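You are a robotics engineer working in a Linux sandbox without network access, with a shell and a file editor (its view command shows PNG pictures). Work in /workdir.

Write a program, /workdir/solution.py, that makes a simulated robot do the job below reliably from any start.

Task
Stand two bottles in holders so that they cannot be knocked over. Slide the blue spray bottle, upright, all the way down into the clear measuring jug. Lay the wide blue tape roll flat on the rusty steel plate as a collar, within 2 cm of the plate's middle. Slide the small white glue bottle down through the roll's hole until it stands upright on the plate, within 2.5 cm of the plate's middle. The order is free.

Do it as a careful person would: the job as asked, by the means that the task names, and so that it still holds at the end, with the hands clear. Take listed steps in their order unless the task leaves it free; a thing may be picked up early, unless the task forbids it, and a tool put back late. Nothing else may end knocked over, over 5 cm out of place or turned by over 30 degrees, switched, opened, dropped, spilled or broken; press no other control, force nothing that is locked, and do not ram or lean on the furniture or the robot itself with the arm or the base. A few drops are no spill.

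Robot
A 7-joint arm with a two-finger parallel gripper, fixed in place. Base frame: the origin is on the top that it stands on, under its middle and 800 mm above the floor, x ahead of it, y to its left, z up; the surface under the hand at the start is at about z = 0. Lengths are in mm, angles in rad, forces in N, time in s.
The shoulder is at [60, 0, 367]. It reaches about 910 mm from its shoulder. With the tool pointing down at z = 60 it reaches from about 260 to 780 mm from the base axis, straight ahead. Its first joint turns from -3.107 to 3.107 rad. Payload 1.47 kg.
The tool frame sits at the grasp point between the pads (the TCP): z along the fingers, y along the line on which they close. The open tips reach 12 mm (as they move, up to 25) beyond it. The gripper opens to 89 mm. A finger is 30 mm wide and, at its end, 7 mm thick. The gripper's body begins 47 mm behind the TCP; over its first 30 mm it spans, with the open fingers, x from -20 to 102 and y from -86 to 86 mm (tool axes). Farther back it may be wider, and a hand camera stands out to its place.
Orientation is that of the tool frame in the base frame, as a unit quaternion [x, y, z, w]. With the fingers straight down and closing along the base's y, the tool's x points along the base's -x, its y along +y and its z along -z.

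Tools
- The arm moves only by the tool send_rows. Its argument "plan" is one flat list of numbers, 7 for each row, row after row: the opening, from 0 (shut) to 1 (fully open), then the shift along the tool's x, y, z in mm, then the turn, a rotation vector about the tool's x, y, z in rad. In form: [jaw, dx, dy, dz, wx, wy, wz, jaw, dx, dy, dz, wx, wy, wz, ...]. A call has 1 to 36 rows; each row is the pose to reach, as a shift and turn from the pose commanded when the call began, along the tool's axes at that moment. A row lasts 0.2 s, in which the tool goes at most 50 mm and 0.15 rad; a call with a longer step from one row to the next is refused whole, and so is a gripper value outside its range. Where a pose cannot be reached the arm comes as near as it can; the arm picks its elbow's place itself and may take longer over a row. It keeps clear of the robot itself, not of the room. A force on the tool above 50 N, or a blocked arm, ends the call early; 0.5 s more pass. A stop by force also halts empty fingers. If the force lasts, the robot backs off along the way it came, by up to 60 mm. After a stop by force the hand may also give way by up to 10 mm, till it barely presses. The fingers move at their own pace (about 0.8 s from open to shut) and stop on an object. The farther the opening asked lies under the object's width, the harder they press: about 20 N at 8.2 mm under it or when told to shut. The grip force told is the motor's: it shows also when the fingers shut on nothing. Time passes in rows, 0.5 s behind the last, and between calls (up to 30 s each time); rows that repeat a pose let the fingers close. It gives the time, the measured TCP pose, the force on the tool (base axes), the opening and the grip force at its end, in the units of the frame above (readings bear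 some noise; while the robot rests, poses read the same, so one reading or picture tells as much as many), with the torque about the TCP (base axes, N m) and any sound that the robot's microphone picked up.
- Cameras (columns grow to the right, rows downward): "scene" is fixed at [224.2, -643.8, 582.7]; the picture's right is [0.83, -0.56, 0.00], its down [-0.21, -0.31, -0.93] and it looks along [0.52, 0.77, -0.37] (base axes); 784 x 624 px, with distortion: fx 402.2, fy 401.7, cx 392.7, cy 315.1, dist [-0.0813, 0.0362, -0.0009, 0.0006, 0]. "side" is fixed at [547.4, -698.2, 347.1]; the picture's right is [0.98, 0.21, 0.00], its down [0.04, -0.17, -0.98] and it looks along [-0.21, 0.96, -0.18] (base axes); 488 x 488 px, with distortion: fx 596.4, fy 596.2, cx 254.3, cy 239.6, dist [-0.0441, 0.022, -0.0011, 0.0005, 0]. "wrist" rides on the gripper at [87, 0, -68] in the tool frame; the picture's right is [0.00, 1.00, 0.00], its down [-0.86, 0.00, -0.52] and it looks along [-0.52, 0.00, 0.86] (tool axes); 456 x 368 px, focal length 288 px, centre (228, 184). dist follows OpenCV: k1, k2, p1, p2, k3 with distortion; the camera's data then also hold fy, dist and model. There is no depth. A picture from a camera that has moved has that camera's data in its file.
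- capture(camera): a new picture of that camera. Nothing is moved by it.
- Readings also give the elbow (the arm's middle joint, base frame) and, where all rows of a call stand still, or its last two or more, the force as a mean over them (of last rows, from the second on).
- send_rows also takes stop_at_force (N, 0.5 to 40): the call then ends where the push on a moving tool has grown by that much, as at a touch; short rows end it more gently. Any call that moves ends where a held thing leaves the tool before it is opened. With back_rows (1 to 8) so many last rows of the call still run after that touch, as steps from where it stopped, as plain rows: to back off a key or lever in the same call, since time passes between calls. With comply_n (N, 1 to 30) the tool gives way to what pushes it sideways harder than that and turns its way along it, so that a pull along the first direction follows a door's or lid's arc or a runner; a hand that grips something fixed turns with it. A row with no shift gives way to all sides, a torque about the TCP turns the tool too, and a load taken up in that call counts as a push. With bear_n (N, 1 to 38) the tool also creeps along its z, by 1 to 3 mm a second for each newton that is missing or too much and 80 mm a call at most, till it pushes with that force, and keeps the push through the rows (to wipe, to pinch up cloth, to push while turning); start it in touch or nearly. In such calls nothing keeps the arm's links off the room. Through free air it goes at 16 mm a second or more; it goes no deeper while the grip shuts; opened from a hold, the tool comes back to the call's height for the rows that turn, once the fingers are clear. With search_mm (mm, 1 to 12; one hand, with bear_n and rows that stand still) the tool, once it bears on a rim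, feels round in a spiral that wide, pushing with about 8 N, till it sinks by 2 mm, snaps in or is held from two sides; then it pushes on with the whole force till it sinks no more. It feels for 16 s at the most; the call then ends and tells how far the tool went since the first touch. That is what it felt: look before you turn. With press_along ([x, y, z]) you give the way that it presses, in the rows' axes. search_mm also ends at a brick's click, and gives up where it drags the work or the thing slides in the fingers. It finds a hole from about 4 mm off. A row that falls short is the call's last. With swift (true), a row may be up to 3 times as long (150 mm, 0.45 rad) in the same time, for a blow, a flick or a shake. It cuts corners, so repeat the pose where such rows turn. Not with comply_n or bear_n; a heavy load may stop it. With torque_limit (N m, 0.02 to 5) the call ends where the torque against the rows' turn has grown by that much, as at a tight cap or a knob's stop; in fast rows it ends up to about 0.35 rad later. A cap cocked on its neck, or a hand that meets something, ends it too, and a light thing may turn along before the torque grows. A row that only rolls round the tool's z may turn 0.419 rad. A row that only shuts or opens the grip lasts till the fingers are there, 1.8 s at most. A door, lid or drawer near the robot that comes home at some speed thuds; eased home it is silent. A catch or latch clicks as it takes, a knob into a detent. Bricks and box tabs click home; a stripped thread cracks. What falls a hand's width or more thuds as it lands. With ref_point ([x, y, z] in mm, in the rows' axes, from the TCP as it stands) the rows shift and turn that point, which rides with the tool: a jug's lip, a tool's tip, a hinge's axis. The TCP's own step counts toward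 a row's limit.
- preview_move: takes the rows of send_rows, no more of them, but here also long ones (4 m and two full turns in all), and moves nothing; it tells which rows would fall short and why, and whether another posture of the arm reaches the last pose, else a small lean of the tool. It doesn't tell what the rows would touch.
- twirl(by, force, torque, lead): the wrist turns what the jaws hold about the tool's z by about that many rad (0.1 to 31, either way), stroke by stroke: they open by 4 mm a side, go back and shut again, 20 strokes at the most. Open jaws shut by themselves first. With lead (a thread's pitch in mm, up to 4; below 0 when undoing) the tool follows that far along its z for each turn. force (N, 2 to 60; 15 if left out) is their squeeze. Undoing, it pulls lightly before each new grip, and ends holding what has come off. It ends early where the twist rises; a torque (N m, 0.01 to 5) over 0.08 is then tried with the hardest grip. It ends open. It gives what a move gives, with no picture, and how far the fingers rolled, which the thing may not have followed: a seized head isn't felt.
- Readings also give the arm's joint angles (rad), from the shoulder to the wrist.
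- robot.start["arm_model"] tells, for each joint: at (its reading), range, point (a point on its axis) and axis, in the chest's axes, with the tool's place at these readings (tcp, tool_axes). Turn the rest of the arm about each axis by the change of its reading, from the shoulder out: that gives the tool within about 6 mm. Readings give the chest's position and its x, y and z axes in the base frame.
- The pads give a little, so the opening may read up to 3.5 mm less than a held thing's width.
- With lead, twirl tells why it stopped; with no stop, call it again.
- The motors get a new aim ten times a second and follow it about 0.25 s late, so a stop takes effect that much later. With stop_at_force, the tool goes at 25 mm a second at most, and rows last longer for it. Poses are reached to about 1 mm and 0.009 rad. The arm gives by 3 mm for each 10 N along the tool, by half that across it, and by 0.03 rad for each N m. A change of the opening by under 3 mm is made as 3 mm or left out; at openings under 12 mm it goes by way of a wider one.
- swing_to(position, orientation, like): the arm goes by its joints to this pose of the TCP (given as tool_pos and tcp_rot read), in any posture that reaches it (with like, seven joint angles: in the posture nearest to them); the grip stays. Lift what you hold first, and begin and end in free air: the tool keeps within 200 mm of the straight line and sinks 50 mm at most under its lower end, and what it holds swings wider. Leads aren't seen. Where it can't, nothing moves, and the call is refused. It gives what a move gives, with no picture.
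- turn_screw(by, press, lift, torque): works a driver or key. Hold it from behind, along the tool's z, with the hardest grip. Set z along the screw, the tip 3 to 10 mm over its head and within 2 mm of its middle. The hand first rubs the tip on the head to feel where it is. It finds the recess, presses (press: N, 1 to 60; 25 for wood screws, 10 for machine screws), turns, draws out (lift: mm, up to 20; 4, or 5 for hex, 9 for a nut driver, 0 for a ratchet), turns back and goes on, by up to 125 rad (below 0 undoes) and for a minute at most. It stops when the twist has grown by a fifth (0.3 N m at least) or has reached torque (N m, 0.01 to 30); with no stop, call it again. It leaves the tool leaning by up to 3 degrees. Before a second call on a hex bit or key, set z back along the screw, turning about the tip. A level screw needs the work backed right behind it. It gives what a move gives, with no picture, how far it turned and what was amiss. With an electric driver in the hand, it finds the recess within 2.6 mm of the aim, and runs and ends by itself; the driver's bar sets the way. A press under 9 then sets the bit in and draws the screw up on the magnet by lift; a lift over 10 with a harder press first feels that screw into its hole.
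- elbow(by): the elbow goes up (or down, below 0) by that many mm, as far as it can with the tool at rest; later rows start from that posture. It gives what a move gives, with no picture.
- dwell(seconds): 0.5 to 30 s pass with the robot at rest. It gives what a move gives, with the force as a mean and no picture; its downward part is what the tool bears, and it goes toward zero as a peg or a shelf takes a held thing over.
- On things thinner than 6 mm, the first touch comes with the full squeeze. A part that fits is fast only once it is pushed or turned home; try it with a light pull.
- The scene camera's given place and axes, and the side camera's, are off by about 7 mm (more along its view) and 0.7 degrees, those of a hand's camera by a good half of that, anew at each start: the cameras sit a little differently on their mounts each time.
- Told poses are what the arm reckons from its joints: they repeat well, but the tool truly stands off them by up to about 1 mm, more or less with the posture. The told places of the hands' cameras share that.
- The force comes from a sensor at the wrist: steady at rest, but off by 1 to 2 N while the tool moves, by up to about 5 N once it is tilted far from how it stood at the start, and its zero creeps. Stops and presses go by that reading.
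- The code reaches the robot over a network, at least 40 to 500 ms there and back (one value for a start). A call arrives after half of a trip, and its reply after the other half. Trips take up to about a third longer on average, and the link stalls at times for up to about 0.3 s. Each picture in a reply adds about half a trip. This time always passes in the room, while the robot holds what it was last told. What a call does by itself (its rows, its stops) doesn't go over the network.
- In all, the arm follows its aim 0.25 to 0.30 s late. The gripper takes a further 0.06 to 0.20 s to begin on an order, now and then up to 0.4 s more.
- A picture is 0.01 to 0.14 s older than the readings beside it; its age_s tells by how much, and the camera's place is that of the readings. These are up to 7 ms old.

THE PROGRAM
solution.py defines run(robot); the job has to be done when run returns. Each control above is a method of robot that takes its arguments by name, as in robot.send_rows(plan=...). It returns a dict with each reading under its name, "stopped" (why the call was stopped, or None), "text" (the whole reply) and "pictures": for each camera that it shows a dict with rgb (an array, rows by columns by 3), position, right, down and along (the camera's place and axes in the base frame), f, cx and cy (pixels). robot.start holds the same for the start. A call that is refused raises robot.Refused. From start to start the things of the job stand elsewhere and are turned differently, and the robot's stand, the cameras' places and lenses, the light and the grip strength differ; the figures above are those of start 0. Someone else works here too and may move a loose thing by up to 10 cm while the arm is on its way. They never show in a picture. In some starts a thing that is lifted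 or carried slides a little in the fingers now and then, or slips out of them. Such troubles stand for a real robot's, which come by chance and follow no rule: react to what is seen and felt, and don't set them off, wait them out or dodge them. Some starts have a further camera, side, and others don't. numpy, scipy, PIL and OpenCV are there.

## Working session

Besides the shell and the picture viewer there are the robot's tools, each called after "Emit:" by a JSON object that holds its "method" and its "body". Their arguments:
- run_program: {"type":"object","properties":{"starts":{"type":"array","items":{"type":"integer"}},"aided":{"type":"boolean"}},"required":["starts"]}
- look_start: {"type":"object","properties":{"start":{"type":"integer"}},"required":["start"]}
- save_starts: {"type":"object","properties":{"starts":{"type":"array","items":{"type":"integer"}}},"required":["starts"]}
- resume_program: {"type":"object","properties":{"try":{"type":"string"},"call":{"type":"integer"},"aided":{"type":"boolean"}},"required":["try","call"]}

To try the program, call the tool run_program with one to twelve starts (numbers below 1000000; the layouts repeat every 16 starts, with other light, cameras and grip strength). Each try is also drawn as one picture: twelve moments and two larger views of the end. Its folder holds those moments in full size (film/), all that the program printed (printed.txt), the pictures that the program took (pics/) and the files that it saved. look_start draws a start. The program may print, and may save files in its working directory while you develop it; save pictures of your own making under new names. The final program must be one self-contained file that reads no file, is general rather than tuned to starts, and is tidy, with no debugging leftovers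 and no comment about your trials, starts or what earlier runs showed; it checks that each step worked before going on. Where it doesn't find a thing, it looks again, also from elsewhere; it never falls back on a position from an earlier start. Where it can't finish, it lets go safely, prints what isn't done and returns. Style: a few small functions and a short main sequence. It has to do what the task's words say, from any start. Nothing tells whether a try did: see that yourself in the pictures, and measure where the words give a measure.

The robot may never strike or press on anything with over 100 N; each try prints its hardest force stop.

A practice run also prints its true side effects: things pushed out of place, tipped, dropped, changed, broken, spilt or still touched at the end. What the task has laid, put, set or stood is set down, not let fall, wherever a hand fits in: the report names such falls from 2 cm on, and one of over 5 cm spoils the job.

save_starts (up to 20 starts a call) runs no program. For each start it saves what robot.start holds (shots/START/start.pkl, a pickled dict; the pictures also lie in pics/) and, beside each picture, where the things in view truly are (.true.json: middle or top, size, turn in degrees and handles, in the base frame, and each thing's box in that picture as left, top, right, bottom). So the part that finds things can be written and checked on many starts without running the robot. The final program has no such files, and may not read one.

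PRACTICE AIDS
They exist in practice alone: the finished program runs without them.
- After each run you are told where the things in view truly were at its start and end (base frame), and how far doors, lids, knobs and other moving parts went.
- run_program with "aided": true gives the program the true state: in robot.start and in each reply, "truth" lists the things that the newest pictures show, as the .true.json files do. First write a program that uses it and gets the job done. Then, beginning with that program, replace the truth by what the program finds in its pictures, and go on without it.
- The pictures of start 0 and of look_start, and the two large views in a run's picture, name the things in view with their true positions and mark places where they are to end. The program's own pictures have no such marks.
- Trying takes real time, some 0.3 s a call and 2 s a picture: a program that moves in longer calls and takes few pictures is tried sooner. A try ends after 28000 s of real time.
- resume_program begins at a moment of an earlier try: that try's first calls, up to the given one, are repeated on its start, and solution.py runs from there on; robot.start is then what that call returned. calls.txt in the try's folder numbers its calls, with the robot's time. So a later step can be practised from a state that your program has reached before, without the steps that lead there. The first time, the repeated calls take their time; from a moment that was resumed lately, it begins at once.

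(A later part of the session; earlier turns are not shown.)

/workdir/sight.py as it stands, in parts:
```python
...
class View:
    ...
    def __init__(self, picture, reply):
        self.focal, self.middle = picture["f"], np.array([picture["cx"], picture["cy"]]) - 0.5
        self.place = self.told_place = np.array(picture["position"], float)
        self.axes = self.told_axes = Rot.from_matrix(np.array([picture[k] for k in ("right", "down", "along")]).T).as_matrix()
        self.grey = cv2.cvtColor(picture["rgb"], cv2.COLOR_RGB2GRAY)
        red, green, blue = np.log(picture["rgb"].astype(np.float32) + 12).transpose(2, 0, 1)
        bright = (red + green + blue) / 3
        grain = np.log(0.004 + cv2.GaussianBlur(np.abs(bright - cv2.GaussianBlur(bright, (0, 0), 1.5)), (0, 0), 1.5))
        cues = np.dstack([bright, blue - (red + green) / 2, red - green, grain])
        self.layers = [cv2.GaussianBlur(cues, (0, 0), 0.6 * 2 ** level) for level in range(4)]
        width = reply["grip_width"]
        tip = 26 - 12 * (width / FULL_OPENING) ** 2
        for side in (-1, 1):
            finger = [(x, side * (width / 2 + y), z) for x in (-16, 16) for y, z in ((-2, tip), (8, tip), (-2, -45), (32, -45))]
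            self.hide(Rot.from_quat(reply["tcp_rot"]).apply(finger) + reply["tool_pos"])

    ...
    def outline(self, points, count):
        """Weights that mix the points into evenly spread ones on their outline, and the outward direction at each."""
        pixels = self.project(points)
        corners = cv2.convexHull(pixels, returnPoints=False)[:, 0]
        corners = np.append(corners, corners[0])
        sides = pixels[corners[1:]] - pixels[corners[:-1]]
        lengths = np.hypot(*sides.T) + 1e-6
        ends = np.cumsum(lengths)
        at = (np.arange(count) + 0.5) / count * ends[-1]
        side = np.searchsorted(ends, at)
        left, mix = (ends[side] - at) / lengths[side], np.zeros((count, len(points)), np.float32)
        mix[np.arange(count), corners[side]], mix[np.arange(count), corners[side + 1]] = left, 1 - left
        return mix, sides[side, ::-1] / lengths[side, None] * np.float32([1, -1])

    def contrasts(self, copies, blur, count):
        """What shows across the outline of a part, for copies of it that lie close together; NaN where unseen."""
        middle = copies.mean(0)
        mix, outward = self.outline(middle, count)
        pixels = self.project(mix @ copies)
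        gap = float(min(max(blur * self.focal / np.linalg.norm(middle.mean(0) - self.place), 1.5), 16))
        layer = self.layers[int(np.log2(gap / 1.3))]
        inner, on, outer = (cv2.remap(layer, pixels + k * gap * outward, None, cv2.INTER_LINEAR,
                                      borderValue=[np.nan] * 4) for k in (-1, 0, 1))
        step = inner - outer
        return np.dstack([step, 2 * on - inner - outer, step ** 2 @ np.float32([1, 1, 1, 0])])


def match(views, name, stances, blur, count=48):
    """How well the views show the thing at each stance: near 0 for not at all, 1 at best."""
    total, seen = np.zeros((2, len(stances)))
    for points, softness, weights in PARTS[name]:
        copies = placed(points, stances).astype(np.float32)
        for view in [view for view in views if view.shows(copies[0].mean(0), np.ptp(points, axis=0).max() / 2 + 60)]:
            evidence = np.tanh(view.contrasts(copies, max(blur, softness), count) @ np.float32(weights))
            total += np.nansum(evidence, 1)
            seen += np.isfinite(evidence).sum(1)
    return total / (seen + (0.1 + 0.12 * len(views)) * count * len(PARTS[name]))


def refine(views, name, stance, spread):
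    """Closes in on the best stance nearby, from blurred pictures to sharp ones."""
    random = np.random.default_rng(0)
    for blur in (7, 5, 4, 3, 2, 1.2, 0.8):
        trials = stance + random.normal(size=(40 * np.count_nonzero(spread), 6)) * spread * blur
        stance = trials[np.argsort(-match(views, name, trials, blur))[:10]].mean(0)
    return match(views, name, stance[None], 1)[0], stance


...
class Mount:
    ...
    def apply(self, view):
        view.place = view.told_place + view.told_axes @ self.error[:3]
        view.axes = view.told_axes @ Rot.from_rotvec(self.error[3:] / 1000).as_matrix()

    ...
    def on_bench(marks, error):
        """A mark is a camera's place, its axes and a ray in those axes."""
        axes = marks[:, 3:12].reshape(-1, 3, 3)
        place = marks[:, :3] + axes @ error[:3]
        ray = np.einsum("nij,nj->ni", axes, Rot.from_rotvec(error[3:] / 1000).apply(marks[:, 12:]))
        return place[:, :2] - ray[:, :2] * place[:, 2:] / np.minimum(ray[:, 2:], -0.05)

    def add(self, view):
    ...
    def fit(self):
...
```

```bash
cd /workdir && mkdir -p old && cp motion.py sight.py dev.py old/ && cat > p1.py <<'E'
"""Stands the spray bottle in the jug, lays the tape roll on the steel plate and stands the glue bottle in the roll.

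All things are found by fitting their outlines in pictures of the hand camera.
A pose of the tool is (x, y, z, yaw, lean): the jaws close level, and the fingers lean toward yaw.
A stance of a thing is (x, y, z, yaw, pitch, roll) of the middle of its foot.
"""
from collections import namedtuple

import cv2
import numpy as np
from scipy.optimize import least_squares
from scipy.spatial.transform import Rotation as Rot


class Trouble(Exception):
    """A step did not work out."""


# ---------------------------------------------------------------- geometry

def combinations(*choices):
    return np.stack(np.meshgrid(*choices, indexing="ij"), -1).reshape(-1, len(choices)).astype(float)


def rings(*levels):
    """Points on level circles, each given as (radius, z)."""
    angle = np.linspace(0, 2 * np.pi, 32, endpoint=False)
    return np.vstack([np.c_[r * np.cos(angle), r * np.sin(angle), np.full(32, z)] for r, z in levels])


def wrap(angle):
    return (angle + np.pi) % (2 * np.pi) - np.pi


def bearing(point):
    """Direction of a point as seen from the arm's first joint."""
    return np.arctan2(point[..., 1], point[..., 0] - SHOULDER_X)


def apart(a, b):
    return np.hypot(a[..., 0] - b[..., 0], a[..., 1] - b[..., 1])


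def raised(poses, by):
    return poses + [0, 0, by, 0, 0]


def round_base(reach, angle, z, yaw, lean):
    """Poses from distance and direction about the first joint, with yaw counted from that direction."""
    return np.c_[SHOULDER_X + reach * np.cos(angle), reach * np.sin(angle), z, angle + yaw, lean]


def tool_axes(poses):
    yaw, lean = poses[..., 3], poses[..., 4]
    return Rot.from_euler("ZYX", np.stack([yaw, -lean, np.full_like(yaw, np.pi)], -1)).as_matrix()


def thing_axes(stances):
    return Rot.from_euler("ZYX", stances[..., 3:]).as_matrix()


def placed(points, stances):
    return points @ np.swapaxes(thing_axes(stances), -1, -2) + stances[..., None, :3]


def tilt(stance):
    return np.arccos(thing_axes(stance)[2, 2].clip(-1, 1))


def gaps(points, cones):
    """Distance of each point from the nearest upright cone (x, y, radius at the foot, at the top, height)."""
    x, y, foot, top, height = np.array(cones, np.float32).T
    points = np.float32(points)[..., None]
    out = np.hypot(points[..., 0, :] - x, points[..., 1, :] - y) - foot
    out -= (top - foot) * np.clip(points[..., 2, :] / height, 0, 1)
    over = points[..., 2, :] - height
    return (np.hypot(np.maximum(out, 0), np.maximum(over, 0)) + np.minimum(np.maximum(out, over), 0)).min(-1)


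# ---------------------------------------------------------------- the robot

SHOULDER_X, FULL_OPENING = 60.0, 89.0
CAMERA_PLACE, CAMERA_AXIS = np.array([87.0, 0, -66]), np.array([-0.52, 0, 0.854])
# Balls (x, y, z, radius) that cover the hand without its fingers, in tool axes.
HAND = np.array([(0, y, z, r) for y in (-25, 25) for z, r in ((-78, 34), (-125, 38))]
                + [(0, -70, -68, 18), (0, 70, -68, 18), (0, 0, -175, 44), (0, 0, -235, 46),
                   (-42, 0, -103, 26), (92, 0, -82, 26), (58, 0, -112, 14)], float)
# Cones that cover the robot's column, and its stand.
COLUMN = [(60, 0, 70, 70, 400)]
STAND = [(-95, 172, 32, 32, 1500), (40, 180, 48, 48, 100)] + [(105, y, 45, 45, 100) for y in range(-80, 190, 53)]


class Arm:
    """Kinematics, judged poses and guarded moves."""

    def __init__(self, robot):
        self.robot, self.reply = robot, robot.start
        model = robot.start["arm_model"]
        chest, origin = np.array(robot.start["chest axes"]), np.array(robot.start["chest position"])
        self.zero, (self.low, self.high) = np.array(model["at"]), np.array(model["range"]).T
        self.points, self.axes = model["point"] @ chest + origin, model["axis"] @ chest
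        self.tcp, self.tool = model["tcp"] @ chest + origin, (model["tool_axes"] @ chest).T
        self.opening = FULL_OPENING
        self.load = np.zeros((0, 3))  # points of the held thing, in tool axes

    @property
    def pose(self):
        axes = Rot.from_quat(self.reply["tcp_rot"]).as_matrix()
        return np.array([*self.reply["tool_pos"], np.arctan2(axes[0, 1], -axes[1, 1]),
                         np.arctan2(axes[2, 0], -axes[2, 2])])

    def in_room(self, points):
        return Rot.from_quat(self.reply["tcp_rot"]).apply(points) + self.reply["tool_pos"]

    def in_tool(self, points):
        return Rot.from_quat(self.reply["tcp_rot"]).inv().apply(points - self.reply["tool_pos"])

    def forward(self, joints):
        turn, shift, points, axes = np.tile(np.eye(3), (len(joints), 1, 1)), 0, [], []
        for i in range(7):
            points.append(turn @ self.points[i] + shift)
            axes.append(turn @ self.axes[i])
            turn = turn @ Rot.from_rotvec(np.outer(joints[:, i] - self.zero[i], self.axes[i])).as_matrix()
            shift = points[-1] - turn @ self.points[i]
        return turn @ self.tcp + shift, turn @ self.tool, np.stack(points, 1), np.stack(axes, 1)

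    def inverse(self, poses):
        """Elbow-up joint angles for the poses, and by how much each pose is missed."""
        goal, rest = tool_axes(poses), np.tile([0, 0.2, 0, 1.9, 0, 1.1, 0], (len(poses), 1))
        rest[:, 0] = bearing(poses)
        rest[:, 6] = wrap(rest[:, 0] - poses[:, 3])
        joints, low, high = rest.copy(), self.low + 0.06, self.high - 0.06
        for pull in np.r_[np.full(20, 0.3), np.zeros(14)]:
            tcp, tool, points, axes = self.forward(joints)
            turn = Rot.from_matrix(goal @ tool.transpose(0, 2, 1)).as_rotvec()
            miss = np.hstack([(poses[:, :3] - tcp) / 300, turn])[..., None]
            rates = np.concatenate([np.cross(axes, tcp[:, None] - points) / 300, axes], 2)
            rates[:, 6] *= np.abs(joints[:, 6:]) < high[6] - 1e-6
            jacobian = rates.transpose(0, 2, 1)
            drift = (pull * (rest - joints) * [0, 0, 1, 0, 0.3, 0, 0])[..., None]
            damped = jacobian @ rates + (0.03 * pull + 3e-4) * np.eye(6)
            step = (drift + rates @ np.linalg.solve(damped, miss - jacobian @ drift))[..., 0]
            joints = np.clip(joints + step / np.maximum(1, np.abs(step).max(1, keepdims=True) / 0.3), low, high)
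        return joints, 300 * np.linalg.norm(miss, axis=(1, 2))

    def tightness(self, joints, cones, opening):
        """Grows steeply as the forearm, the hand or its load come near the cones or the bench."""
        tcp, tool, points, _ = self.forward(joints)
        fingers = [(0, side * (opening / 2 + 6), z, 17) for side in (-1, 1) for z in (5, -25)]
        balls = np.vstack([HAND, fingers, np.pad(self.load[::4], ((0, 0), (0, 1)))])
        hand = tcp[:, None] + balls[:, :3] @ tool.transpose(0, 2, 1)
        along = np.linspace(0.4, 1, 5)[:, None]
        forearm = points[:, 3:4] * (1 - along) + points[:, 5:6] * along
        least = np.hstack([gaps(hand, cones + STAND + COLUMN) - balls[:, 3], gaps(forearm, cones + STAND) - 62,
                           gaps(forearm, COLUMN) - 32, hand[:, :len(HAND), 2] - HAND[:, 3] + 15, forearm[..., 2] - 62])
        return (np.maximum(0, 45 - least.min(1)) / 25) ** 3

    def cost(self, poses, cones, opening):
        """How awkward each pose is: 100 or more where it is out of reach."""
        joints, miss = self.inverse(poses)
        near_limit = np.maximum(0, 0.35 - np.minimum(joints - self.low, self.high - joints)).sum(1)
        stretched = np.maximum(0, 1.1 - joints[:, 3])
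        straight_wrist = np.maximum(0, 0.5 - joints[:, 5])
        twisted = np.abs(joints) @ [0, 0, 0.5, 0, 0.2, 0, 0.1]
        return (np.where(miss > 0.7, 100 + miss, 0) + self.tightness(joints, cones, opening)
                + 4 * near_limit + 3 * stretched ** 2 + straight_wrist + twisted)

    def easiest(self, poses, rise, cones, opening):
        """(cost, pose) of the pose that is easiest to come down to from that much higher."""
        cost = self.cost(np.vstack([poses, raised(poses, rise)]), cones, opening).reshape(2, -1).max(0)
        return cost.min(), poses[cost.argmin()]

    def route(self, goal, cones):
        """Poses and joint angles along three legs: up, round the base and down, as high and wide as need be."""
        ends = np.array([self.pose, goal])
        first, last = np.c_[np.hypot(ends[:, 0] - SHOULDER_X, ends[:, 1]), bearing(ends), ends[:, 2],
                            wrap(ends[:, 3] - bearing(ends)), ends[:, 4]]
        rises, best = (0, 40, 90, 170, 300), (np.inf,)
        for bulge in (0, -60, 60, -130, -220):
            detours, ways = combinations(rises, rises), []
            for early, late in detours:
                across = np.linspace(raised(first, early), raised(last, late), 15)
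                across[:, 0] += bulge * np.sin(np.linspace(0, np.pi, 15))
                ways.append(np.vstack([raised(first, early / 2), across, raised(last, late / 2), last]))
            poses = round_base(*np.vstack(ways).T)
            joints, miss = self.inverse(poses)
            cost = self.tightness(joints, cones, max(self.opening, self.reply["grip_width"])) + np.minimum(miss, 30) / 3
            cost = cost.reshape(len(ways), -1).sum(1) + detours.sum(1) / (40 if len(self.load) else 150) + abs(bulge) / 100
            if cost.min() < best[0]:
                best = cost.min(), np.split(poses, len(ways))[cost.argmin()], np.split(joints, len(ways))[cost.argmin()]
            if best[0] < 2:
                break
        return best[1:]

    def rows(self, poses, **guards):
        """Goes through the poses; tells why it stopped early, if it did."""
        for part in np.array_split(poses, (len(poses) + 35) // 36):
            turns = (Rot.from_quat(self.reply["tcp_rot"]).inv() * Rot.from_matrix(tool_axes(part))).as_rotvec()
            plan = np.c_[np.full(len(part), self.opening / FULL_OPENING), self.in_tool(part[:, :3]), turns]
            self.reply = self.robot.send_rows(plan=plan.ravel().tolist(), **guards)
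            self.check_load()
            if self.reply["stopped"]:
                break
        return self.reply["stopped"]

    def line(self, goal, step=22.0, **guards):
        way = np.r_[goal[:3] - self.pose[:3], wrap(goal[3:] - self.pose[3:])]
        count = int(max(np.linalg.norm(way[:3]) / step, np.linalg.norm(way[3:]) / 0.1)) + 1
        return self.rows(self.pose + np.outer(np.arange(1, count + 1) / count, way), **guards)

    def swing(self, pose, joints):
        """Goes by the joints, which settles the elbow's place; straight, where that is refused."""
        try:
            self.reply = self.robot.swing_to(position=pose[:3].tolist(), like=joints.tolist(),
                                             orientation=Rot.from_matrix(tool_axes(pose)).as_quat().tolist())
        except self.robot.Refused:
            return self.line(pose)
        self.check_load()
        return self.reply["stopped"]

    def travel(self, goal, cones):
        """Moves through free air from station to station: in swings, or evenly when something is held."""
        poses, path = self.route(goal, cones)
        for i, (pose, joints) in enumerate(zip(poses, path)):
            if i + 1 < len(poses):
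                here, ahead = pose[:3] - self.pose[:3], poses[i + 1, :3] - self.pose[:3]
                length, turn = np.linalg.norm(ahead), np.abs(path[i + 1] - self.reply["joint angles"]).max()
                if np.linalg.norm(np.cross(here, ahead)) < 8 * (length + 1) and length < 200 and turn < 0.8:
                    continue
            stopped = self.line(pose) if len(self.load) else self.swing(pose, joints)
            if not stopped and np.abs(joints - self.reply["joint angles"]).max() > 0.4:
                stopped = self.swing(pose, joints)
            if stopped:
                raise Trouble(stopped)
        if np.linalg.norm(self.pose[:3] - goal[:3]) > 8:
            raise Trouble("the arm fell short")

    def set_opening(self, opening):
        self.opening = opening
        self.reply = self.robot.send_rows(plan=[opening / FULL_OPENING, 0, 0, 0, 0, 0, 0] * 3)

    def check_load(self):
        if len(self.load) and self.reply["grip_width"] < 8:
            self.load = self.load[:0]
            raise Trouble("it slipped out of the fingers")
E
cat > p2.py <<'E'


# ---------------------------------------------------------------- the things

# A thing shows as convex parts. Each has its points, the softness of its outline (mm), and weights for what is seen
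# across that outline: a step in brightness, blueness, redness and grain, a thin line in these four, sheer contrast.
HEAD = np.array([(x, y, z) for y in (-12, 12) for x, z in ((-40, 202), (-44, 223), (21, 222), (35, 210), (39, 185))])
PARTS = {
    "spray": [(rings((41, 0), (41, 83), (22, 130)) * [1, 0.65, 1], 0, [0, 2.5, 0, 0, 0, 0, 0, 0, 0]),
              (HEAD, 0, [1.5, 0.5, 0, 0, 0, 0, 0, 1, 0]),
              (combinations([-57, -45], [-7.5, 7.5], [212, 221]), 0, [0, 2.5, 0, 0, 0, 0, 0, 0, 0])],
    "jug": [(rings((51, 0), (60, 145)), 0, [-6.5, 6.5, -5.5, -0.7, 1, 3.5, -2.5, 0, -2]),
            (rings((49, 4)), 0, [0.5, 6.5, 0, 0.7, 0, 7, -13, 0.2, -1]),
            (rings((58.5, 145)), 0, [-1.8, 0, 0, -1, -1.3, 13, -12, 1.6, -0.5])],
    "tape": [(rings((56, 0), (56, 25)), 0, [0, 2.5, 0, 0, 0, 0, 0, 0, 0]),
             (rings((41.5, 25)), 0, [0, -2.5, 0, 0, 0, 0, 0, 0, 0])],
    "plate": [(combinations([-85, 85], [-55, 55], [0, 12]), 0, [-4, 6, -5, -0.2, -2, 5, 0, 0.3, -1]),
              (rings((50, 12)) * [1, 0.64, 1], 12, [-0.5, -5, 4, 0.7, -0.7, -4, 1.5, 0.7, -7])],
    "glue": [(rings((18, 1), (18, 87), (13.5, 120)), 0, [2.8, 2.4, 0, -0.2, 0.5, 0, 0, 1, -1.5])],
    "pail": [(rings((128, 0), (148, 361)), 6, [0, 0, 2, 0, 0, 0, 0, 0, 0])],
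}
# The room that each takes: radius at the foot, at the top, height.
BULK = {"spray": (50, 58, 225), "jug": (85, 95, 145), "tape": (56, 56, 25), "plate": (85, 85, 12),
        "glue": (18, 18, 124), "pail": (130, 185, 460)}
# The ways (z, yaw, pitch, roll) in which each can stand, and lie after a fall.
YAWS = np.radians(np.arange(0, 360, 15))
STANDING = {name: combinations([0], {"spray": YAWS[::2], "plate": YAWS[:12]}.get(name, [0]), [0], [0]) for name in PARTS}
FALLEN = {"spray": combinations([26], YAWS, [0], [-np.pi / 2, np.pi / 2]),
          "glue": np.vstack([combinations([18], YAWS, [np.pi / 2], [0]), combinations([22], YAWS, [0.6], [0])])}


def freedom(name, stance):
    """Which figures of a stance are open to fitting, and at what scale."""
    if name == "tape":
        return np.array([1, 1, 1, 0, 0.015, 0.015])
    if name in FALLEN and tilt(stance) > 0.3:
        return np.array([1, 1, 0.7, 0.012, 0.012 * (name == "glue"), 0])
    return np.array([1, 1, 0.7 * (name in FALLEN), 0.02 * (len(STANDING[name]) > 1), 0, 0])


def body(name, stance):
    return placed(np.vstack([part[0] for part in PARTS[name]]), stance)


# ---------------------------------------------------------------- seeing

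class View:
    """One picture of the hand camera, less what the fingers and their load hide."""

    def __init__(self, picture, arm, mount):
        self.focal, self.middle = picture["f"], np.float32([picture["cx"], picture["cy"]]) - 0.5
        self.told_place = np.array(picture["position"], float)
        self.told_axes = Rot.from_matrix(np.array([picture[k] for k in ("right", "down", "along")]).T).as_matrix()
        self.correct(mount)
        self.grey = cv2.cvtColor(picture["rgb"], cv2.COLOR_RGB2GRAY)
        red, green, blue = np.log(picture["rgb"].astype(np.float32) + 12).transpose(2, 0, 1)
        bright = (red + green + blue) / 3
        grain = np.log(0.004 + cv2.GaussianBlur(np.abs(bright - cv2.GaussianBlur(bright, (0, 0), 1.5)), (0, 0), 1.5))
        cues = np.dstack([bright, blue - (red + green) / 2, red - green, grain])
        self.layers = [cv2.GaussianBlur(cues, (0, 0), 0.6 * 2 ** level) for level in range(4)]
        width = arm.reply["grip_width"]
        tip = 26 - 12 * (width / FULL_OPENING) ** 2
        finger = np.array([(x, width / 2 + y, z) for x in (-17, 17) for y, z in ((-3, tip), (9, tip), (-3, -45), (32, -45))])
        self.hide(arm.in_room(finger))
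        self.hide(arm.in_room(finger * [1, -1, 1]))
        if len(arm.load):
            self.hide(np.vstack([arm.in_room(arm.load), arm.in_room(arm.load) - [0, 0, 20]]))

    def correct(self, mount):
        """Allows for how the camera sits on its mount: a shift (mm) and a turn (mrad) in its own axes."""
        self.place = self.told_place + self.told_axes @ mount[:3]
        self.axes = self.told_axes @ Rot.from_rotvec(mount[3:] / 1000).as_matrix()

    def project(self, points):
        local = np.float32(points - self.place) @ np.float32(self.axes)
        return local[..., :2] * self.focal / np.maximum(local[..., 2:], 1) + self.middle

    def shows(self, point, margin):
        reach = margin * self.focal / np.linalg.norm(point - self.place)
        return (np.abs(self.project(point) - self.middle) < self.middle + reach).all()

    def hide(self, points):
        hull = cv2.convexHull(self.project(points).astype(np.int32))
        for layer in self.layers:
            cv2.fillConvexPoly(layer, hull, [np.nan] * 4)

    def outline(self, points, count):
        """Weights that mix the points into evenly spread ones on their outline, and the outward direction at each."""
        pixels = self.project(points)
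        corners = cv2.convexHull(pixels, returnPoints=False)[:, 0]
        corners = np.append(corners, corners[0])
        sides = pixels[corners[1:]] - pixels[corners[:-1]]
        lengths = np.hypot(*sides.T) + 1e-6
        ends = np.cumsum(lengths)
        at = (np.arange(count) + 0.5) / count * ends[-1]
        side = np.searchsorted(ends, at)
        left, mix = (ends[side] - at) / lengths[side], np.zeros((count, len(points)), np.float32)
        mix[np.arange(count), corners[side]], mix[np.arange(count), corners[side + 1]] = left, 1 - left
        return mix, sides[side, ::-1] / lengths[side, None] * np.float32([1, -1])

    def contrasts(self, copies, blur, count):
        """What shows across the outline of a part, for copies of it that lie close together; NaN where unseen."""
        middle = copies.mean(0)
        mix, outward = self.outline(middle, count)
        pixels = self.project(mix @ copies)
        gap = float(min(max(blur * self.focal / np.linalg.norm(middle.mean(0) - self.place), 1.5), 16))
        layer = self.layers[int(np.log2(gap / 1.3))]
        inner, on, outer = (cv2.remap(layer, pixels + k * gap * outward, None, cv2.INTER_LINEAR,
                                      borderValue=[np.nan] * 4) for k in (-1, 0, 1))
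        step = inner - outer
        return np.dstack([step, 2 * on - inner - outer, step ** 2 @ np.float32([1, 1, 1, 0])])


def match(views, name, stances, blur, count=48):
    """How well the views show the thing at each stance: near 0 for not at all, 1 at best."""
    total, seen = np.zeros((2, len(stances)))
    for points, softness, weights in PARTS[name]:
        copies, size = np.float32(placed(points, stances)), np.ptp(points, axis=0).max()
        for view in views:
            if view.shows(copies[0].mean(0), size / 2 + 100):
                evidence = np.tanh(view.contrasts(copies, max(blur, softness), count) @ np.float32(weights))
                total += np.nansum(evidence, 1)
                seen += np.isfinite(evidence).sum(1)
    return total / (seen + (0.1 + 0.12 * len(views)) * count * len(PARTS[name]))


def refine(views, name, stance):
    """(score, stance) of the best fit nearby, closing in from blurred pictures to sharp ones."""
    random, spread = np.random.default_rng(0), freedom(name, stance)
    for blur in (8, 7, 5, 4, 3, 2, 1.5, 1, 0.7):
        trials = stance + random.normal(size=(40 * np.count_nonzero(spread), 6)) * spread * blur
        stance = trials[np.argsort(-match(views, name, trials, blur))[:8]].mean(0)
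    return match(views, name, stance[None], 1)[0], stance


def search(views, name, middles, attitudes, keep):
    """The likeliest (score, stance) pairs in 96 mm squares about the middles, best first."""
    steps, found = np.arange(-42, 43, 12), []
    square = combinations(steps, steps, [0], [0], [0], [0])
    for middle in middles:
        tries = [square + np.r_[middle, attitude] for attitude in attitudes]
        scores = np.concatenate([match(views, name, stances, 8, 24) for stances in tries])
        found.append((scores.max(), np.vstack(tries)[scores.argmax()]))
    found = [refine(views, name, stance) for _, stance in sorted(found, key=lambda fit: -fit[0])[:keep]]
    return sorted(found, key=lambda fit: -fit[0])


def search_near(views, name, stance, fallen):
    """The best (score, stance) within about 140 mm."""
    middles = stance[:2] + combinations([-96, 0, 96], [-96, 0, 96])
    fits = [refine(views, name, stance)] + search(views, name, middles, STANDING[name], 3)
    if fallen and name in FALLEN:
        fits += search(views, name, stance[:2] + combinations(*[[-144, -48, 48, 144]] * 2), FALLEN[name], 4)
    return max(fits, key=lambda fit: fit[0])


def on_bench(marks, mount):
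    """Where rays meet the bench. A mark is a camera's told place, its told axes and a ray in those."""
    axes = marks[:, 3:12].reshape(-1, 3, 3)
    place = marks[:, :3] + axes @ mount[:3]
    ray = np.einsum("nij,nj->ni", axes, Rot.from_rotvec(mount[3:] / 1000).apply(marks[:, 12:]))
    return place[:, :2] - ray[:, :2] * place[:, 2:] / np.minimum(ray[:, 2:], -0.05)


def calibrate(views):
    """How the camera sits on its mount: so that the bench's grain falls on the same spots in all views."""
    mount, known, pairs = np.zeros(6), [], []
    for view in views:
        spots, looks = cv2.SIFT_create(900, contrastThreshold=0.02).detectAndCompute(view.grey, None)
        if len(spots) < 10:
            continue
        marks = np.array([(*view.told_place, *view.told_axes.ravel(), *(spot.pt - view.middle) / view.focal, 1)
                          for spot in spots])
        for others, other_looks in known:
            matches = cv2.BFMatcher(crossCheck=True).match(looks, other_looks)
            i, j = np.array([(m.queryIdx, m.trainIdx) for m in matches]).T
            near = apart(on_bench(marks[i], mount), on_bench(others[j], mount)) < 25
            if near.sum() > 8:
                pairs += zip(marks[i[near]], others[j[near]])
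        known.append((marks, looks))
    first, second = np.reshape(pairs, (-1, 2, 15)).transpose(1, 0, 2).copy()
    for loss in ("soft_l1", "cauchy") if pairs else ():
        mount = least_squares(lambda m: np.r_[(on_bench(first, m) - on_bench(second, m)).ravel(), m / 5], mount, loss=loss).x
    return mount


# Stations (reach, direction, z, yaw, lean) from which the bench is overlooked; the second round goes wider.
ROUNDS = ([(330, angle, 560, 0, 35) for angle in (75, 45, 15, -15, -45)]
          + [(530, angle, 550, yaw, 36) for angle, yaw in ((-38, 40), (-15, -40), (5, 40), (30, -40), (45, 40), (70, -40))],
          [(320, angle, 600, 0, 32) for angle in (105, 65, 30, 0, -35, -70)]
          + [(500, angle, 590, 0, 46) for angle in (-35, -10, 15, 40, 65)])
SURE = 0.3


class Bench:
    """Where the things are, as last seen."""

    def __init__(self, arm):
        self.arm, self.mount, self.stances, self.set_down = arm, np.zeros(6), {}, set()

    def cones(self, *without):
        cones = []
        for name, stance in self.stances.items():
            foot, top, height = BULK[name]
            x, y, z = placed(np.array([[0, 0, height / 2]]), stance)[0]
            sprawl = height / 2 * np.sin(tilt(stance))
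            if name not in without:
                cones.append((x, y, foot + sprawl, top + sprawl, max(body(name, stance)[:, 2].max(), z + height / 2 - sprawl)))
        return cones

    def capture(self):
        return View(self.arm.robot.capture(camera="wrist")["pictures"]["wrist"], self.arm, self.mount)

    def overlook(self, stations):
        views = []
        for reach, angle, z, yaw, lean in stations:
            self.arm.travel(round_base(reach, np.radians(angle), z, np.radians(yaw), np.radians(lean))[0], self.cones())
            views.append(self.capture())
        return views

    @staticmethod
    def candidates(views, name, attitudes):
        middles = combinations(*[np.arange(-960, 1060, 96)] * 2)
        reach = np.hypot(middles[:, 0] - SHOULDER_X, middles[:, 1])
        return search(views, name, middles[(reach > 100) & (reach < 980) & (np.abs(bearing(middles)) < 2)], attitudes, 8)

    def survey(self):
        """Overlooks the bench, calibrates the camera and notes the likeliest place of each thing."""
        self.arm.line(raised(self.arm.pose, max(0, 540 - self.arm.pose[2])), 30)
        views = self.overlook(ROUNDS[0])
        self.mount = calibrate(views)
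        for view in views:
            view.correct(self.mount)
        for name in PARTS:
            score, stance = self.candidates(views, name, STANDING[name])[0]
            if score > 0.15:
                self.stances[name] = stance

    def look_at(self, name, stance):
        """Two close views from above, from different sides."""
        middle = placed(np.array([[0, 0, BULK[name][2] * 0.6]]), stance)[0]
        yaw, lean, distance = combinations(bearing(middle) + np.radians(np.arange(-90, 91, 15)),
                                           np.radians(np.arange(0, 66, 8)), [310, 370, 450]).T
        poses = np.c_[np.zeros((len(yaw), 3)), yaw, lean]
        sight = tool_axes(poses) @ CAMERA_AXIS
        poses[:, :3] = middle - sight * distance[:, None] - tool_axes(poses) @ CAMERA_PLACE
        sight_lines = middle - sight[:, None] * np.arange(80, 450, 40)[:, None]
        hidden = np.maximum(0, 40 - gaps(sight_lines, self.cones(name) + COLUMN).min(1))
        cost = (self.arm.cost(poses, self.cones(), FULL_OPENING) + 6 * (1 + sight[:, 2]) + distance / 100
                + np.maximum(0, 290 - poses[:, 2]) / 30 + hidden / 40)
        views = []
        for _ in range(2):
            best = cost.argmin()
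            if cost[best] < 100:
                self.arm.travel(poses[best], self.cones())
                views.append(self.capture())
            cost += 20 * (sight @ sight[best] > np.cos(0.35))
        return views

    def guesses(self, name):
        """Places to look for a thing: where it last was, then what a fresh round over the bench turns up."""
        if name in self.stances:
            yield self.stances[name]
        attitudes = np.vstack([STANDING[name], FALLEN.get(name, STANDING[name][:0])])
        tried = []
        for score, stance in self.candidates(self.overlook(ROUNDS[1]), name, attitudes):
            if score > 0.1 and len(tried) < 3 and all(apart(stance, other) > 60 for other in tried):
                tried.append(stance)
                yield stance

    def locate(self, stack):
        """Finds things afresh, the uppermost first; views are shared by things that stand together."""
        views, aim = [], None
        for name in stack:
            for guess in self.guesses(name):
                if not views or apart(guess, aim) > 40:
                    views, aim = self.look_at(name, guess), guess
                    self.hide_found(views, stack[:stack.index(name)], aim)
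                score, stance = search_near(views, name, guess, fallen=True)
                if score > SURE:
                    self.stances[name] = stance
                    self.hide_found(views, [name], aim)
                    break
                views = []
            else:
                raise Trouble(f"the {name} is nowhere to be seen")

    def hide_found(self, views, names, aim):
        for name in names:
            for view in views if apart(self.stances[name], aim) < 150 else ():
                view.hide(body(name, self.stances[name]))

    def has_moved(self, name):
        """Takes a picture from where the hand is, and notes it if that shows the thing elsewhere."""
        views = [self.capture()]
        stance = search_near(views, name, self.stances[name], fallen=False)[1]
        there, here = (match(views, name, s[None], 4)[0] for s in (stance, self.stances[name]))
        moved = there > max(SURE, here + 0.15)
        if moved:
            self.stances[name] = stance
        return moved
E
cat > p3.py <<'E'


# ---------------------------------------------------------------- the steps

# Where a standing thing is gripped (height, offsets from its axis), its width there, the opening to come with,
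# the leans of the hand that suit it (degrees), and the height from which the fingers pass its top.
Grip = namedtuple("Grip", "height offsets width opening leans clear")
GRIPS = {"spray": Grip(215, [0], 24, 60, range(-30, 36, 5), 40),
         "tape": Grip(0, [-46.5, 46.5], 20, 46, (0, 10, 20, 25, 30, 35, 40, 45), 35),
         "glue": Grip(88, [0], 36, 76, (0, 10, 20, 25, 30, 35, 40, 45), 62)}
# For a fallen bottle: how far from its foot it is gripped, and how far its axis is from the side that it lies on.
LYING_GRIPS = {"spray": (140, 26), "glue": (78, 18)}
# For each holder: the height of its floor, and that at which a foot passes safely over its rim.
HOLDERS = {"jug": (4, 190), "plate": (12, 75), "tape": (12, 90)}
# Each stack lists a thing, then what it is to stand in or on.
STACKS = (("spray", "jug"), ("tape", "plate"), ("glue", "tape", "plate"))
AROUND = np.radians(np.arange(-170, 181, 10))
HOVER, MOST_SLIDE = 90, 42


def fingertip_room(lean):
    """The least height of the TCP at which shut fingers still clear the bench."""
    return 3 + 24 * np.cos(lean) + 15 * np.abs(np.sin(lean))


def plan_place(bench, stack, foot, lean, spot):
    """(cost, pose) that brings a held thing's foot, given in tool axes, onto a spot."""
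    poses = np.c_[np.zeros((len(AROUND), 3)), bearing(spot) + AROUND, np.full(len(AROUND), lean)]
    poses[:, :3] = spot - tool_axes(poses) @ foot
    floor, over = HOLDERS[stack[1]]
    return bench.arm.easiest(poses, over - floor, bench.cones(*stack, "plate"), GRIPS[stack[0]].opening)


def seat(bench, holder):
    return np.r_[bench.stances[holder][:2], HOLDERS[holder][0]]


def plan_pick(bench, stack):
    """The grip on a standing thing that is easiest both where it is and where it goes."""
    name, stance = stack[0], bench.stances[stack[0]]
    grip, plans = GRIPS[name], []
    yaws = stance[3] + np.array([0, np.pi]) if name == "spray" else bearing(stance) + AROUND
    beneath = [other for other in stack[1:] if apart(stance, bench.stances[other]) < 25]
    for lean, offset in combinations(np.radians(grip.leans), grip.offsets):
        sideways = offset * np.c_[-np.sin(yaws), np.cos(yaws)]
        z = stance[2] + max(grip.height, fingertip_room(lean)) - sideways @ thing_axes(stance)[:2, 2]
        poses = np.c_[stance[:2] + sideways, z, yaws, np.full(len(yaws), lean)]
        cost, pick = bench.arm.easiest(poses, HOVER, bench.cones(name, "plate", *beneath), grip.opening)
        cost += plan_place(bench, stack, (stance[:3] - pick[:3]) @ tool_axes(pick), lean, seat(bench, stack[1]))[0]
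        plans.append((cost + 1.5 * abs(lean) + (lean < 0), pick))
    cost, pick = min(plans, key=lambda plan: plan[0])
    if cost > 100:
        raise Trouble("it is out of reach")
    return pick


def take(bench, name, pick, opening, widths):
    """Comes down in stages, seeing at each that the thing is still there, and grips it."""
    arm = bench.arm
    arm.travel(raised(pick, HOVER), bench.cones())
    arm.set_opening(opening)
    for height in (GRIPS[name].clear, 0):
        if arm.line(raised(pick, height), stop_at_force=8):
            raise Trouble("the hand met something on its way down")
        if bench.has_moved(name):
            raise Trouble("it has been moved")
    arm.set_opening(0)
    if not widths[0] < arm.reply["grip_width"] < widths[1]:
        raise Trouble("the jaws missed it")
    arm.load = arm.in_tool(body(name, bench.stances[name]))
    bench.set_down.discard(name)


def lower(arm, place):
    """Lowers the held thing till it bears; tells whether that was at the right height, allowing for a slide."""
    arm.line(raised(place, 8), stop_at_force=5)
    if arm.pose[2] > place[2] + MOST_SLIDE:
        return False
    return bool(arm.line(raised(place, -16), 1.0, stop_at_force=3))


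def let_go(arm, opening):
    arm.load = arm.load[:0]
    arm.set_opening(opening)
    arm.line(raised(arm.pose, HOVER))
    arm.set_opening(FULL_OPENING)


def held_foot(bench, name, foot):
    """The foot of the held thing in tool axes. The roll, taken by its wall, shifts in the grip and is measured."""
    arm = bench.arm
    if name == "tape":
        load, arm.load = arm.load, arm.load[:0]
        score, stance = refine([bench.capture()], name, np.r_[arm.in_room(foot), 0, 0, 0])
        arm.load = load
        if score > SURE:
            return np.r_[arm.in_tool(np.r_[stance[:2], arm.in_room(foot)[2]])]
    return foot


def deliver(bench, stack, foot):
    """Brings the held thing over its holder and lowers it there; tells whether it stands in or on it."""
    arm, (name, holder) = bench.arm, stack[:2]
    rise = HOLDERS[holder][1] - HOLDERS[holder][0]
    for _ in range(3):
        cost, place = plan_place(bench, stack, foot, arm.pose[4], seat(bench, holder))
        if cost > 100 or not is_stacked(bench, stack[1:]):
            break
        arm.travel(raised(place, rise), bench.cones(name))
        foot = held_foot(bench, name, foot)
        place[:3] = seat(bench, holder) - tool_axes(place) @ foot
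        if bench.has_moved(holder):
            continue
        if lower(arm, place) and not bench.has_moved(holder):
            return True
        arm.line(raised(place, rise))
    return False


def carry(bench, stack):
    """Moves a standing thing to its holder, or else back to where it stood."""
    arm, (name, holder) = bench.arm, stack[:2]
    grip, stance, pick = GRIPS[name], bench.stances[name], plan_pick(bench, stack)
    take(bench, name, pick, grip.opening, (grip.width - 7, grip.width + 7))
    foot = arm.in_tool(stance[:3])
    above = raised(pick, HOLDERS[holder][1] if apart(stance, bench.stances[holder]) < 150 else 75)
    try:
        arm.line(above, 12)
        if deliver(bench, stack, foot):
            bench.set_down.add(name)
    finally:
        if len(arm.load) and name not in bench.set_down:
            arm.travel(above, bench.cones(name))
            lower(arm, pick)
        turn = arm.pose[3] - pick[3]
        bench.stances[name] = np.r_[arm.in_room(foot)[:2], HOLDERS[holder][0] * (name in bench.set_down), stance[3] + turn, 0, 0]
    let_go(arm, grip.opening)


def raising_arcs(name, stance):
    """Ways to grip a fallen bottle and swing it upright about the edge of its foot."""
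    along, radius = LYING_GRIPS[name]
    axis, angle = thing_axes(stance)[:, 2], tilt(stance)
    heading, turns = np.arctan2(axis[1], axis[0]), np.linspace(0, angle, 25)
    hinge = np.array([np.sin(heading), -np.cos(heading), 0])
    pivot = stance[:3] + radius * np.cross(axis, hinge)
    for side, lean in ((1, -20), (1, -10), (1, 0), (1, 10), (-1, 30), (-1, 38), (-1, 45)):
        tcp = stance[:3] + along * axis
        tcp[2] = max(tcp[2], pivot[2] + fingertip_room(np.radians(lean)))
        yield np.c_[pivot + Rot.from_rotvec(np.outer(turns, hinge)).apply(tcp - pivot),
                    np.full(len(turns), heading + np.pi * (side < 0)), np.radians(lean) + side * turns]


def stand_up(bench, name):
    arm, stance, cones = bench.arm, bench.stances[name], bench.cones(name, "plate")
    cost, arc = min(((arm.cost(np.vstack([raised(arc[0], HOVER), arc[::4]]), cones, 70).max(), arc)
                     for arc in raising_arcs(name, stance)), key=lambda plan: plan[0])
    if cost > 100:
        raise Trouble("it lies out of reach")
    take(bench, name, arc[0], 70, (20, 60))
    foot = arm.in_tool(stance[:3])
    arm.rows(arc + np.outer(np.linspace(0, 4, len(arc)), [0, 0, 1, 0, 0]))
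    arm.line(raised(arm.pose, -25), 1.0, stop_at_force=3)
    bench.stances[name] = np.r_[arm.in_room(foot)[:2], 0, stance[3], 0, 0]
    arm.load = arm.load[:0]
    arm.set_opening(FULL_OPENING)
    arm.line(np.r_[arm.in_room([0, 0, -70]), arm.pose[3:]])
    let_go(arm, FULL_OPENING)


def is_stacked(bench, stack):
    """Whether the first thing was set down and is seen upright in the middle of all beneath it."""
    if len(stack) == 1:
        return True
    stance = bench.stances[stack[0]]
    return (stack[0] in bench.set_down and tilt(stance) < 0.1 and is_stacked(bench, stack[1:])
            and all(apart(stance, bench.stances[other]) < 15 for other in stack[1:]))


def build(bench, stack):
    """Looks, and takes the step that is needed, until the stack is seen to stand."""
    for _ in range(7):
        bench.locate(stack)
        if is_stacked(bench, stack):
            return
        if not is_stacked(bench, stack[1:]):
            build(bench, stack[1:])
            continue
        try:
            if stack[0] in FALLEN and tilt(bench.stances[stack[0]]) > 0.3:
                stand_up(bench, stack[0])
            else:
                carry(bench, stack)
        except Trouble as trouble:
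            print(f"{stack[0]}: {trouble}")
            let_go(bench.arm, GRIPS[stack[0]].opening)
    raise Trouble("too many attempts")


def run(robot):
    bench = Bench(Arm(robot))
    bench.survey()
    for stack in STACKS + STACKS[:1]:
        try:
            build(bench, stack)
        except Trouble as trouble:
            print(f"Not done: {stack[0]} to {stack[1]} ({trouble})")
E
cat > dbg.py <<'E'


# ======== development appendix
import pickle, time, traceback
np.set_printoptions(suppress=True, linewidth=200, precision=2)
LOG, TRUE = [], {}
NAMES = {"spray": "spray bottle", "jug": "measuring jug", "tape": "masking tape", "plate": "steel plate", "glue": "glue bottle", "pail": "red pail"}
def dbg(*a):
    with open('dbg.txt', 'a') as f: print(*a, file=f)
def take_truth(r):
    for t in r.get("truth") or []:
        for k, n in NAMES.items():
            if t["name"] == n:
                a = np.radians(t["yaw"]); off = {"spray": 8, "jug": -15}.get(k, 0)
                TRUE[k] = np.array([t["centre"][0] + off * np.cos(a), t["centre"][1] + off * np.sin(a), t["foot_top_z"][0], a, t["tilt"]])
class Proxy:
    def __init__(self, robot): self.r, self.start, self.Refused, self.last = robot, robot.start, robot.Refused, robot.start
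    def __getattr__(self, k):
        def call(**kw):
            try: r = getattr(self.r, k)(**kw)
            except self.Refused as e: dbg('      REFUSED', k, e); raise
            take_truth(r)
            if k == 'capture':
                LOG.append(dict(tag=TAG[-1], pic=r["pictures"]["wrist"], truth=r.get("truth"), load=BENCH[0].arm.load.copy(), belief=dict(BENCH[0].stances), state={k: self.last[k] for k in ("t", "tool_pos", "tcp_rot", "grip_width")}))
            else:
                self.last = r
                dbg(f"      {k} t={r['t']} {r['tool_pos']} q={np.round(r['joint angles'],1)} F={r['ft_force']} w={r['grip_width']}", r['stopped'] or '', r.get('heard') or '')
            return r
        return call
TAG, BENCH = ['survey'], []
def err(name, s):
    return (s[:3] - TRUE[name][:3]).round(1) if name in TRUE else ''
def wrapf(owner, fname, tag=None, show=None):
    f = getattr(owner, fname) if owner else globals()[fname]
    def g(*a, **k):
        if tag: TAG.append(tag(*a))
        t = time.process_time()
        try: r = f(*a, **k)
        finally:
            if tag: TAG.pop()
        if show: dbg(f'{fname} [{len(LOG)-1}] {time.process_time()-t:.1f}s', *show(r, *a))
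        return r
    if owner: setattr(owner, fname, g)
    else: globals()[fname] = g
wrapf(Bench, 'look_at', lambda b, n, s: 'look ' + n)
wrapf(Bench, 'has_moved', lambda b, n: 'check ' + n, lambda r, b, n: (n, r, err(n, b.stances[n])))
wrapf(Bench, 'survey', None, lambda r, b: (b.mount, {n: err(n, s) for n, s in b.stances.items()}))
wrapf(None, 'search_near', None, lambda r, v, n, *a: (n, round(r[0], 2), r[1], 'err', err(n, r[1])))
wrapf(None, 'held_foot', lambda b, n, f: 'held ' + n, lambda r, b, n, f: (n, r - f, 'err', err(n, b.arm.in_room(r))))
wrapf(None, 'plan_pick', None, lambda r, b, s: (s, r))
wrapf(None, 'lower', None, lambda r, a, p: (r, a.pose - p))
wrapf(None, 'stand_up', None, lambda r, b, n: (n, TRUE.get(n)))
wrapf(Arm, 'route', None, lambda r, a, g, c: (g, 'zmax', r[0][:, 2].max().round()))
_init = Bench.__init__
def _i(self, arm): _init(self, arm); BENCH.append(self)
Bench.__init__ = _i
_run, _print = run, print
def run(robot):
    take_truth(robot.start)
    try: _run(Proxy(robot))
    except Exception: _print(traceback.format_exc()[-900:])
    finally: pickle.dump(LOG, open("log.pkl", "wb"))
E
cat > dev.py <<'E'
import pickle, glob, sys, time, os, types
exec(open('p1.py').read()+open('p2.py').read()+open('p3.py').read())
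cv2.setNumThreads(1)
np.set_printoptions(suppress=True, linewidth=200, precision=2)
NAMES = {"spray": "spray bottle", "jug": "measuring jug", "tape": "masking tape", "plate": "steel plate", "glue": "glue bottle", "pail": "red pail"}
def truths(L):
    T={}; out=[]
    for e in L:
        for t in e['truth'] or []:
            for k,n in NAMES.items():
                if t['name']==n:
                    a=np.radians(t['yaw']); off={"spray":8,"jug":-15}.get(k,0)
                    T[k]=np.array([t['centre'][0]+off*np.cos(a),t['centre'][1]+off*np.sin(a),t['foot_top_z'][0],a if k in('spray','plate','jug') else 0,0,0]); T[k+'_tilt']=t['tilt']
        out.append(dict(T))
    for o in out:
        for p in out:
            for k in p: o.setdefault(k,p[k])
    return out
def mkview(e,mount):
    a=Arm.__new__(Arm); a.reply=e['state']; a.load=e.get('load',np.zeros((0,3))); v=View(e['pic'],a,mount); v.e=e; v.tag=e['tag']; v.rgb=e['pic']['rgb']; return v
def load(run):
    L=pickle.load(open(f'runs/{run}/log.pkl','rb')); f=f'runs/{run}/mount.npy'
    if not os.path.exists(f): np.save(f,calibrate([mkview(e,np.zeros(6)) for e in L[:11]]))
    m=np.load(f); V=[mkview(e,m) for e in L]
    for v,t in zip(V,truths(L)): v.T=t
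    return V
def runs(pat='00[567]_*'): return sorted(os.path.basename(os.path.dirname(p)) for p in glob.glob(f'runs/{pat}/log.pkl'))
def draw(v,name,stance,im=None,col=(0,255,0)):
    im=v.rgb[...,::-1].copy() if im is None else im
    for part,_,_ in PARTS[name]:
        P=placed(part,stance); mix,n=v.outline(P,60)
        for p in v.project(mix@P):
            if np.abs(p).max()<3000: cv2.circle(im,(int(round(p[0])),int(round(p[1]))),1,col,-1)
    return im
E
cat > c6.py <<'E'
from dev import *
for r in runs('00[56]_*'):
    V=load(r); out=r
    for i,v in enumerate(V):
        w=v.tag.split()
        if w[0] in('hover','grip'): n=w[1]; held=None
        elif w[0] in ('over','down'):
            held=[u.tag for u in V[:i] if u.tag[:4]=='grip'][-1].split()[1]; n={'spray':'jug','tape':'plate','glue':'tape'}[held]
            if v.state if 0 else v.e['state']['grip_width']<5: continue
            B=body(held,v.T[held]); v.hide(np.vstack([B,B-[0,0,20]]))
        else: continue
        s,st=search_near([v],n,v.T[n],False); there,here=(match([v],n,x[None],4)[0] for x in (st,v.T[n]))
        off=v.T[n]+[50,-40,0,0,0,0]; s2,st2=search_near([v],n,off,False); t2,h2=(match([v],n,x[None],4)[0] for x in (st2,off))
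        out+=f'\n  {v.tag}/{n}: here {here:.2f} there {there:.2f} d{apart(st,v.T[n]):.0f} | moved: here {h2:.2f} there {t2:.2f} d{apart(st2,v.T[n]):.0f}'
    print(out)
E
export OMP_NUM_THREADS=1 OPENBLAS_NUM_THREADS=1; python c6.py > o.txt; grep -v '^00' o.txt | sort | awk '{k=$1" "$2; a[k]=a[k]" ["$4" "$6" "$7"|"$11" "$13" "$14"]"} END{for(k in a)print k,a[k]}' | sort | sed 's/0\././g'
```

```text
down glue/tape:  [.59 .59 d3|-.02 .59 d2] [.63 .63 d2|-.04 .63 d1] [.66 .66 d1|-.03 .66 d1] [.68 .68 d2|-.06 .68 d2] [.70 .70 d1|-.04 .70 d1] [.72 .73 d2|-.02 .72 d2] [.74 .74 d1|.01 .74 d2]
down spray/jug:  [.07 .23 d14|-.02 .20 d16] [.35 .48 d2|-.03 .19 d33] [.45 .48 d1|-.02 .48 d1] [.48 .50 d1|.06 .50 d1] [.49 .55 d1|-.08 .26 d114] [.54 .54 d0|-.07 .54 d0] [.57 .56 d1|.03 .56 d1]
down tape/plate:  [.14 .23 d113|.02 .24 d81] [.14 .32 d95|.05 .32 d95] [.27 .22 d2|-.01 .25 d39] [.38 .38 d2|-.13 .38 d2] [.39 .40 d3|-.12 .40 d3] [.41 .41 d0|-.16 .41 d0]
grip glue/glue:  [.34 .47 d2|-.01 .30 d60] [.43 .45 d1|-.03 .51 d1] [.43 .45 d2|.09 .45 d2] [.46 .48 d1|-.01 .48 d1] [.46 .48 d1|.06 .27 d23] [.54 .54 d1|.03 .25 d158] [.58 .61 d1|.03 .59 d3]
grip spray/spray:  [.35 .45 d5|-.06 .44 d110] [.38 .45 d111|.00 .42 d7] [.40 .46 d4|-.10 .44 d7] [.41 .47 d7|-.02 .47 d8] [.45 .45 d1|.02 .47 d1] [.55 .58 d2|-.03 .58 d2] [.56 .57 d1|.12 .57 d1] [.63 .63 d1|.06 .63 d0]
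grip tape/tape:  [.52 .54 d2|.00 .18 d117] [.58 .59 d2|-.03 .59 d2] [.61 .60 d1|-.02 .61 d1] [.61 .62 d1|-.03 .62 d1] [.63 .63 d1|.02 .63 d1] [.64 .62 d1|-.01 .64 d1] [.64 .64 d0|-.01 .64 d1] [.64 .65 d1|-.01 .64 d1] [.65 .63 d2|-.02 .63 d2] [.65 .65 d2|.00 .65 d2]
hover glue/glue:  [.72 .72 d1|.15 .72 d1] [.72 .73 d1|-.20 .73 d1] [.73 .76 d2|.03 .76 d2] [.75 .78 d2|-.04 .78 d2] [.76 .79 d2|.02 .79 d2] [.78 .78 d0|.06 .78 d1] [.79 .80 d1|-.03 .80 d1]
hover spray/spray:  [.59 .59 d2|-.02 .59 d4] [.60 .59 d1|.10 .59 d1] [.60 .61 d0|.00 .61 d1] [.63 .63 d2|-.03 .65 d5] [.64 .64 d2|-.04 .65 d2] [.64 .65 d1|-.02 .65 d2] [.65 .64 d2|-.04 .64 d3] [.67 .67 d1|.02 .67 d1]
hover tape/tape:  [.74 .74 d1|-.01 .74 d2] [.75 .75 d2|-.01 .75 d3] [.76 .76 d0|-.01 .76 d1] [.77 .77 d1|-.00 .77 d1] [.77 .77 d1|-.01 .77 d1] [.77 .77 d1|-.02 .77 d1] [.79 .79 d1|-.01 .79 d1] [.80 .80 d1|-.02 .80 d1] [.80 .81 d2|.01 .81 d2] [.81 .81 d0|-.07 .81 d0]
over jug/jug:  [-.05 .17 d63|-.05 .20 d47] [.04 .17 d69|.01 .17 d18] [.04 .21 d68|.01 .20 d68] [.46 .48 d3|-.06 .47 d3] [.52 .54 d1|-.01 .55 d1] [.54 .55 d1|.02 .54 d1] [.58 .59 d1|-.01 .61 d1] [.59 .62 d1|-.01 .62 d1] [.60 .59 d1|-.05 .60 d1]
over plate/plate:  [.05 .17 d9|.03 .20 d84] [.19 .20 d64|.03 .26 d207] [.19 .26 d53|-.07 .26 d199] [.38 .40 d2|-.07 .40 d2] [.43 .37 d2|.06 .37 d2] [.45 .45 d1|-.15 .45 d1]
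over plate/tape:  [.59 .59 d3|-.02 .59 d2] [.64 .65 d2|-.05 .65 d2] [.67 .67 d1|-.04 .67 d1] [.72 .72 d2|-.07 .72 d2] [.75 .76 d2|-.03 .76 d2] [.76 .76 d1|-.02 .76 d1] [.77 .78 d1|.00 .78 d1]
```

```bash
cd /workdir && python - <<'E'
s=open('p2.py').read()
s=s.replace("moved = there > max(SURE, here + 0.15)","moved = there > max(0.35, 2 * here)")
open('p2.py','w').write(s)
s=open('p3.py').read()
s=s.replace("if lower(arm, place) and not bench.has_moved(holder):","if lower(arm, place) and not (holder == \"tape\" and bench.has_moved(holder)):")
open('p3.py','w').write(s)
E
cat p1.py p2.py p3.py dbg.py > solution.py; python -c "import solution"
```

```text
(no output)
```

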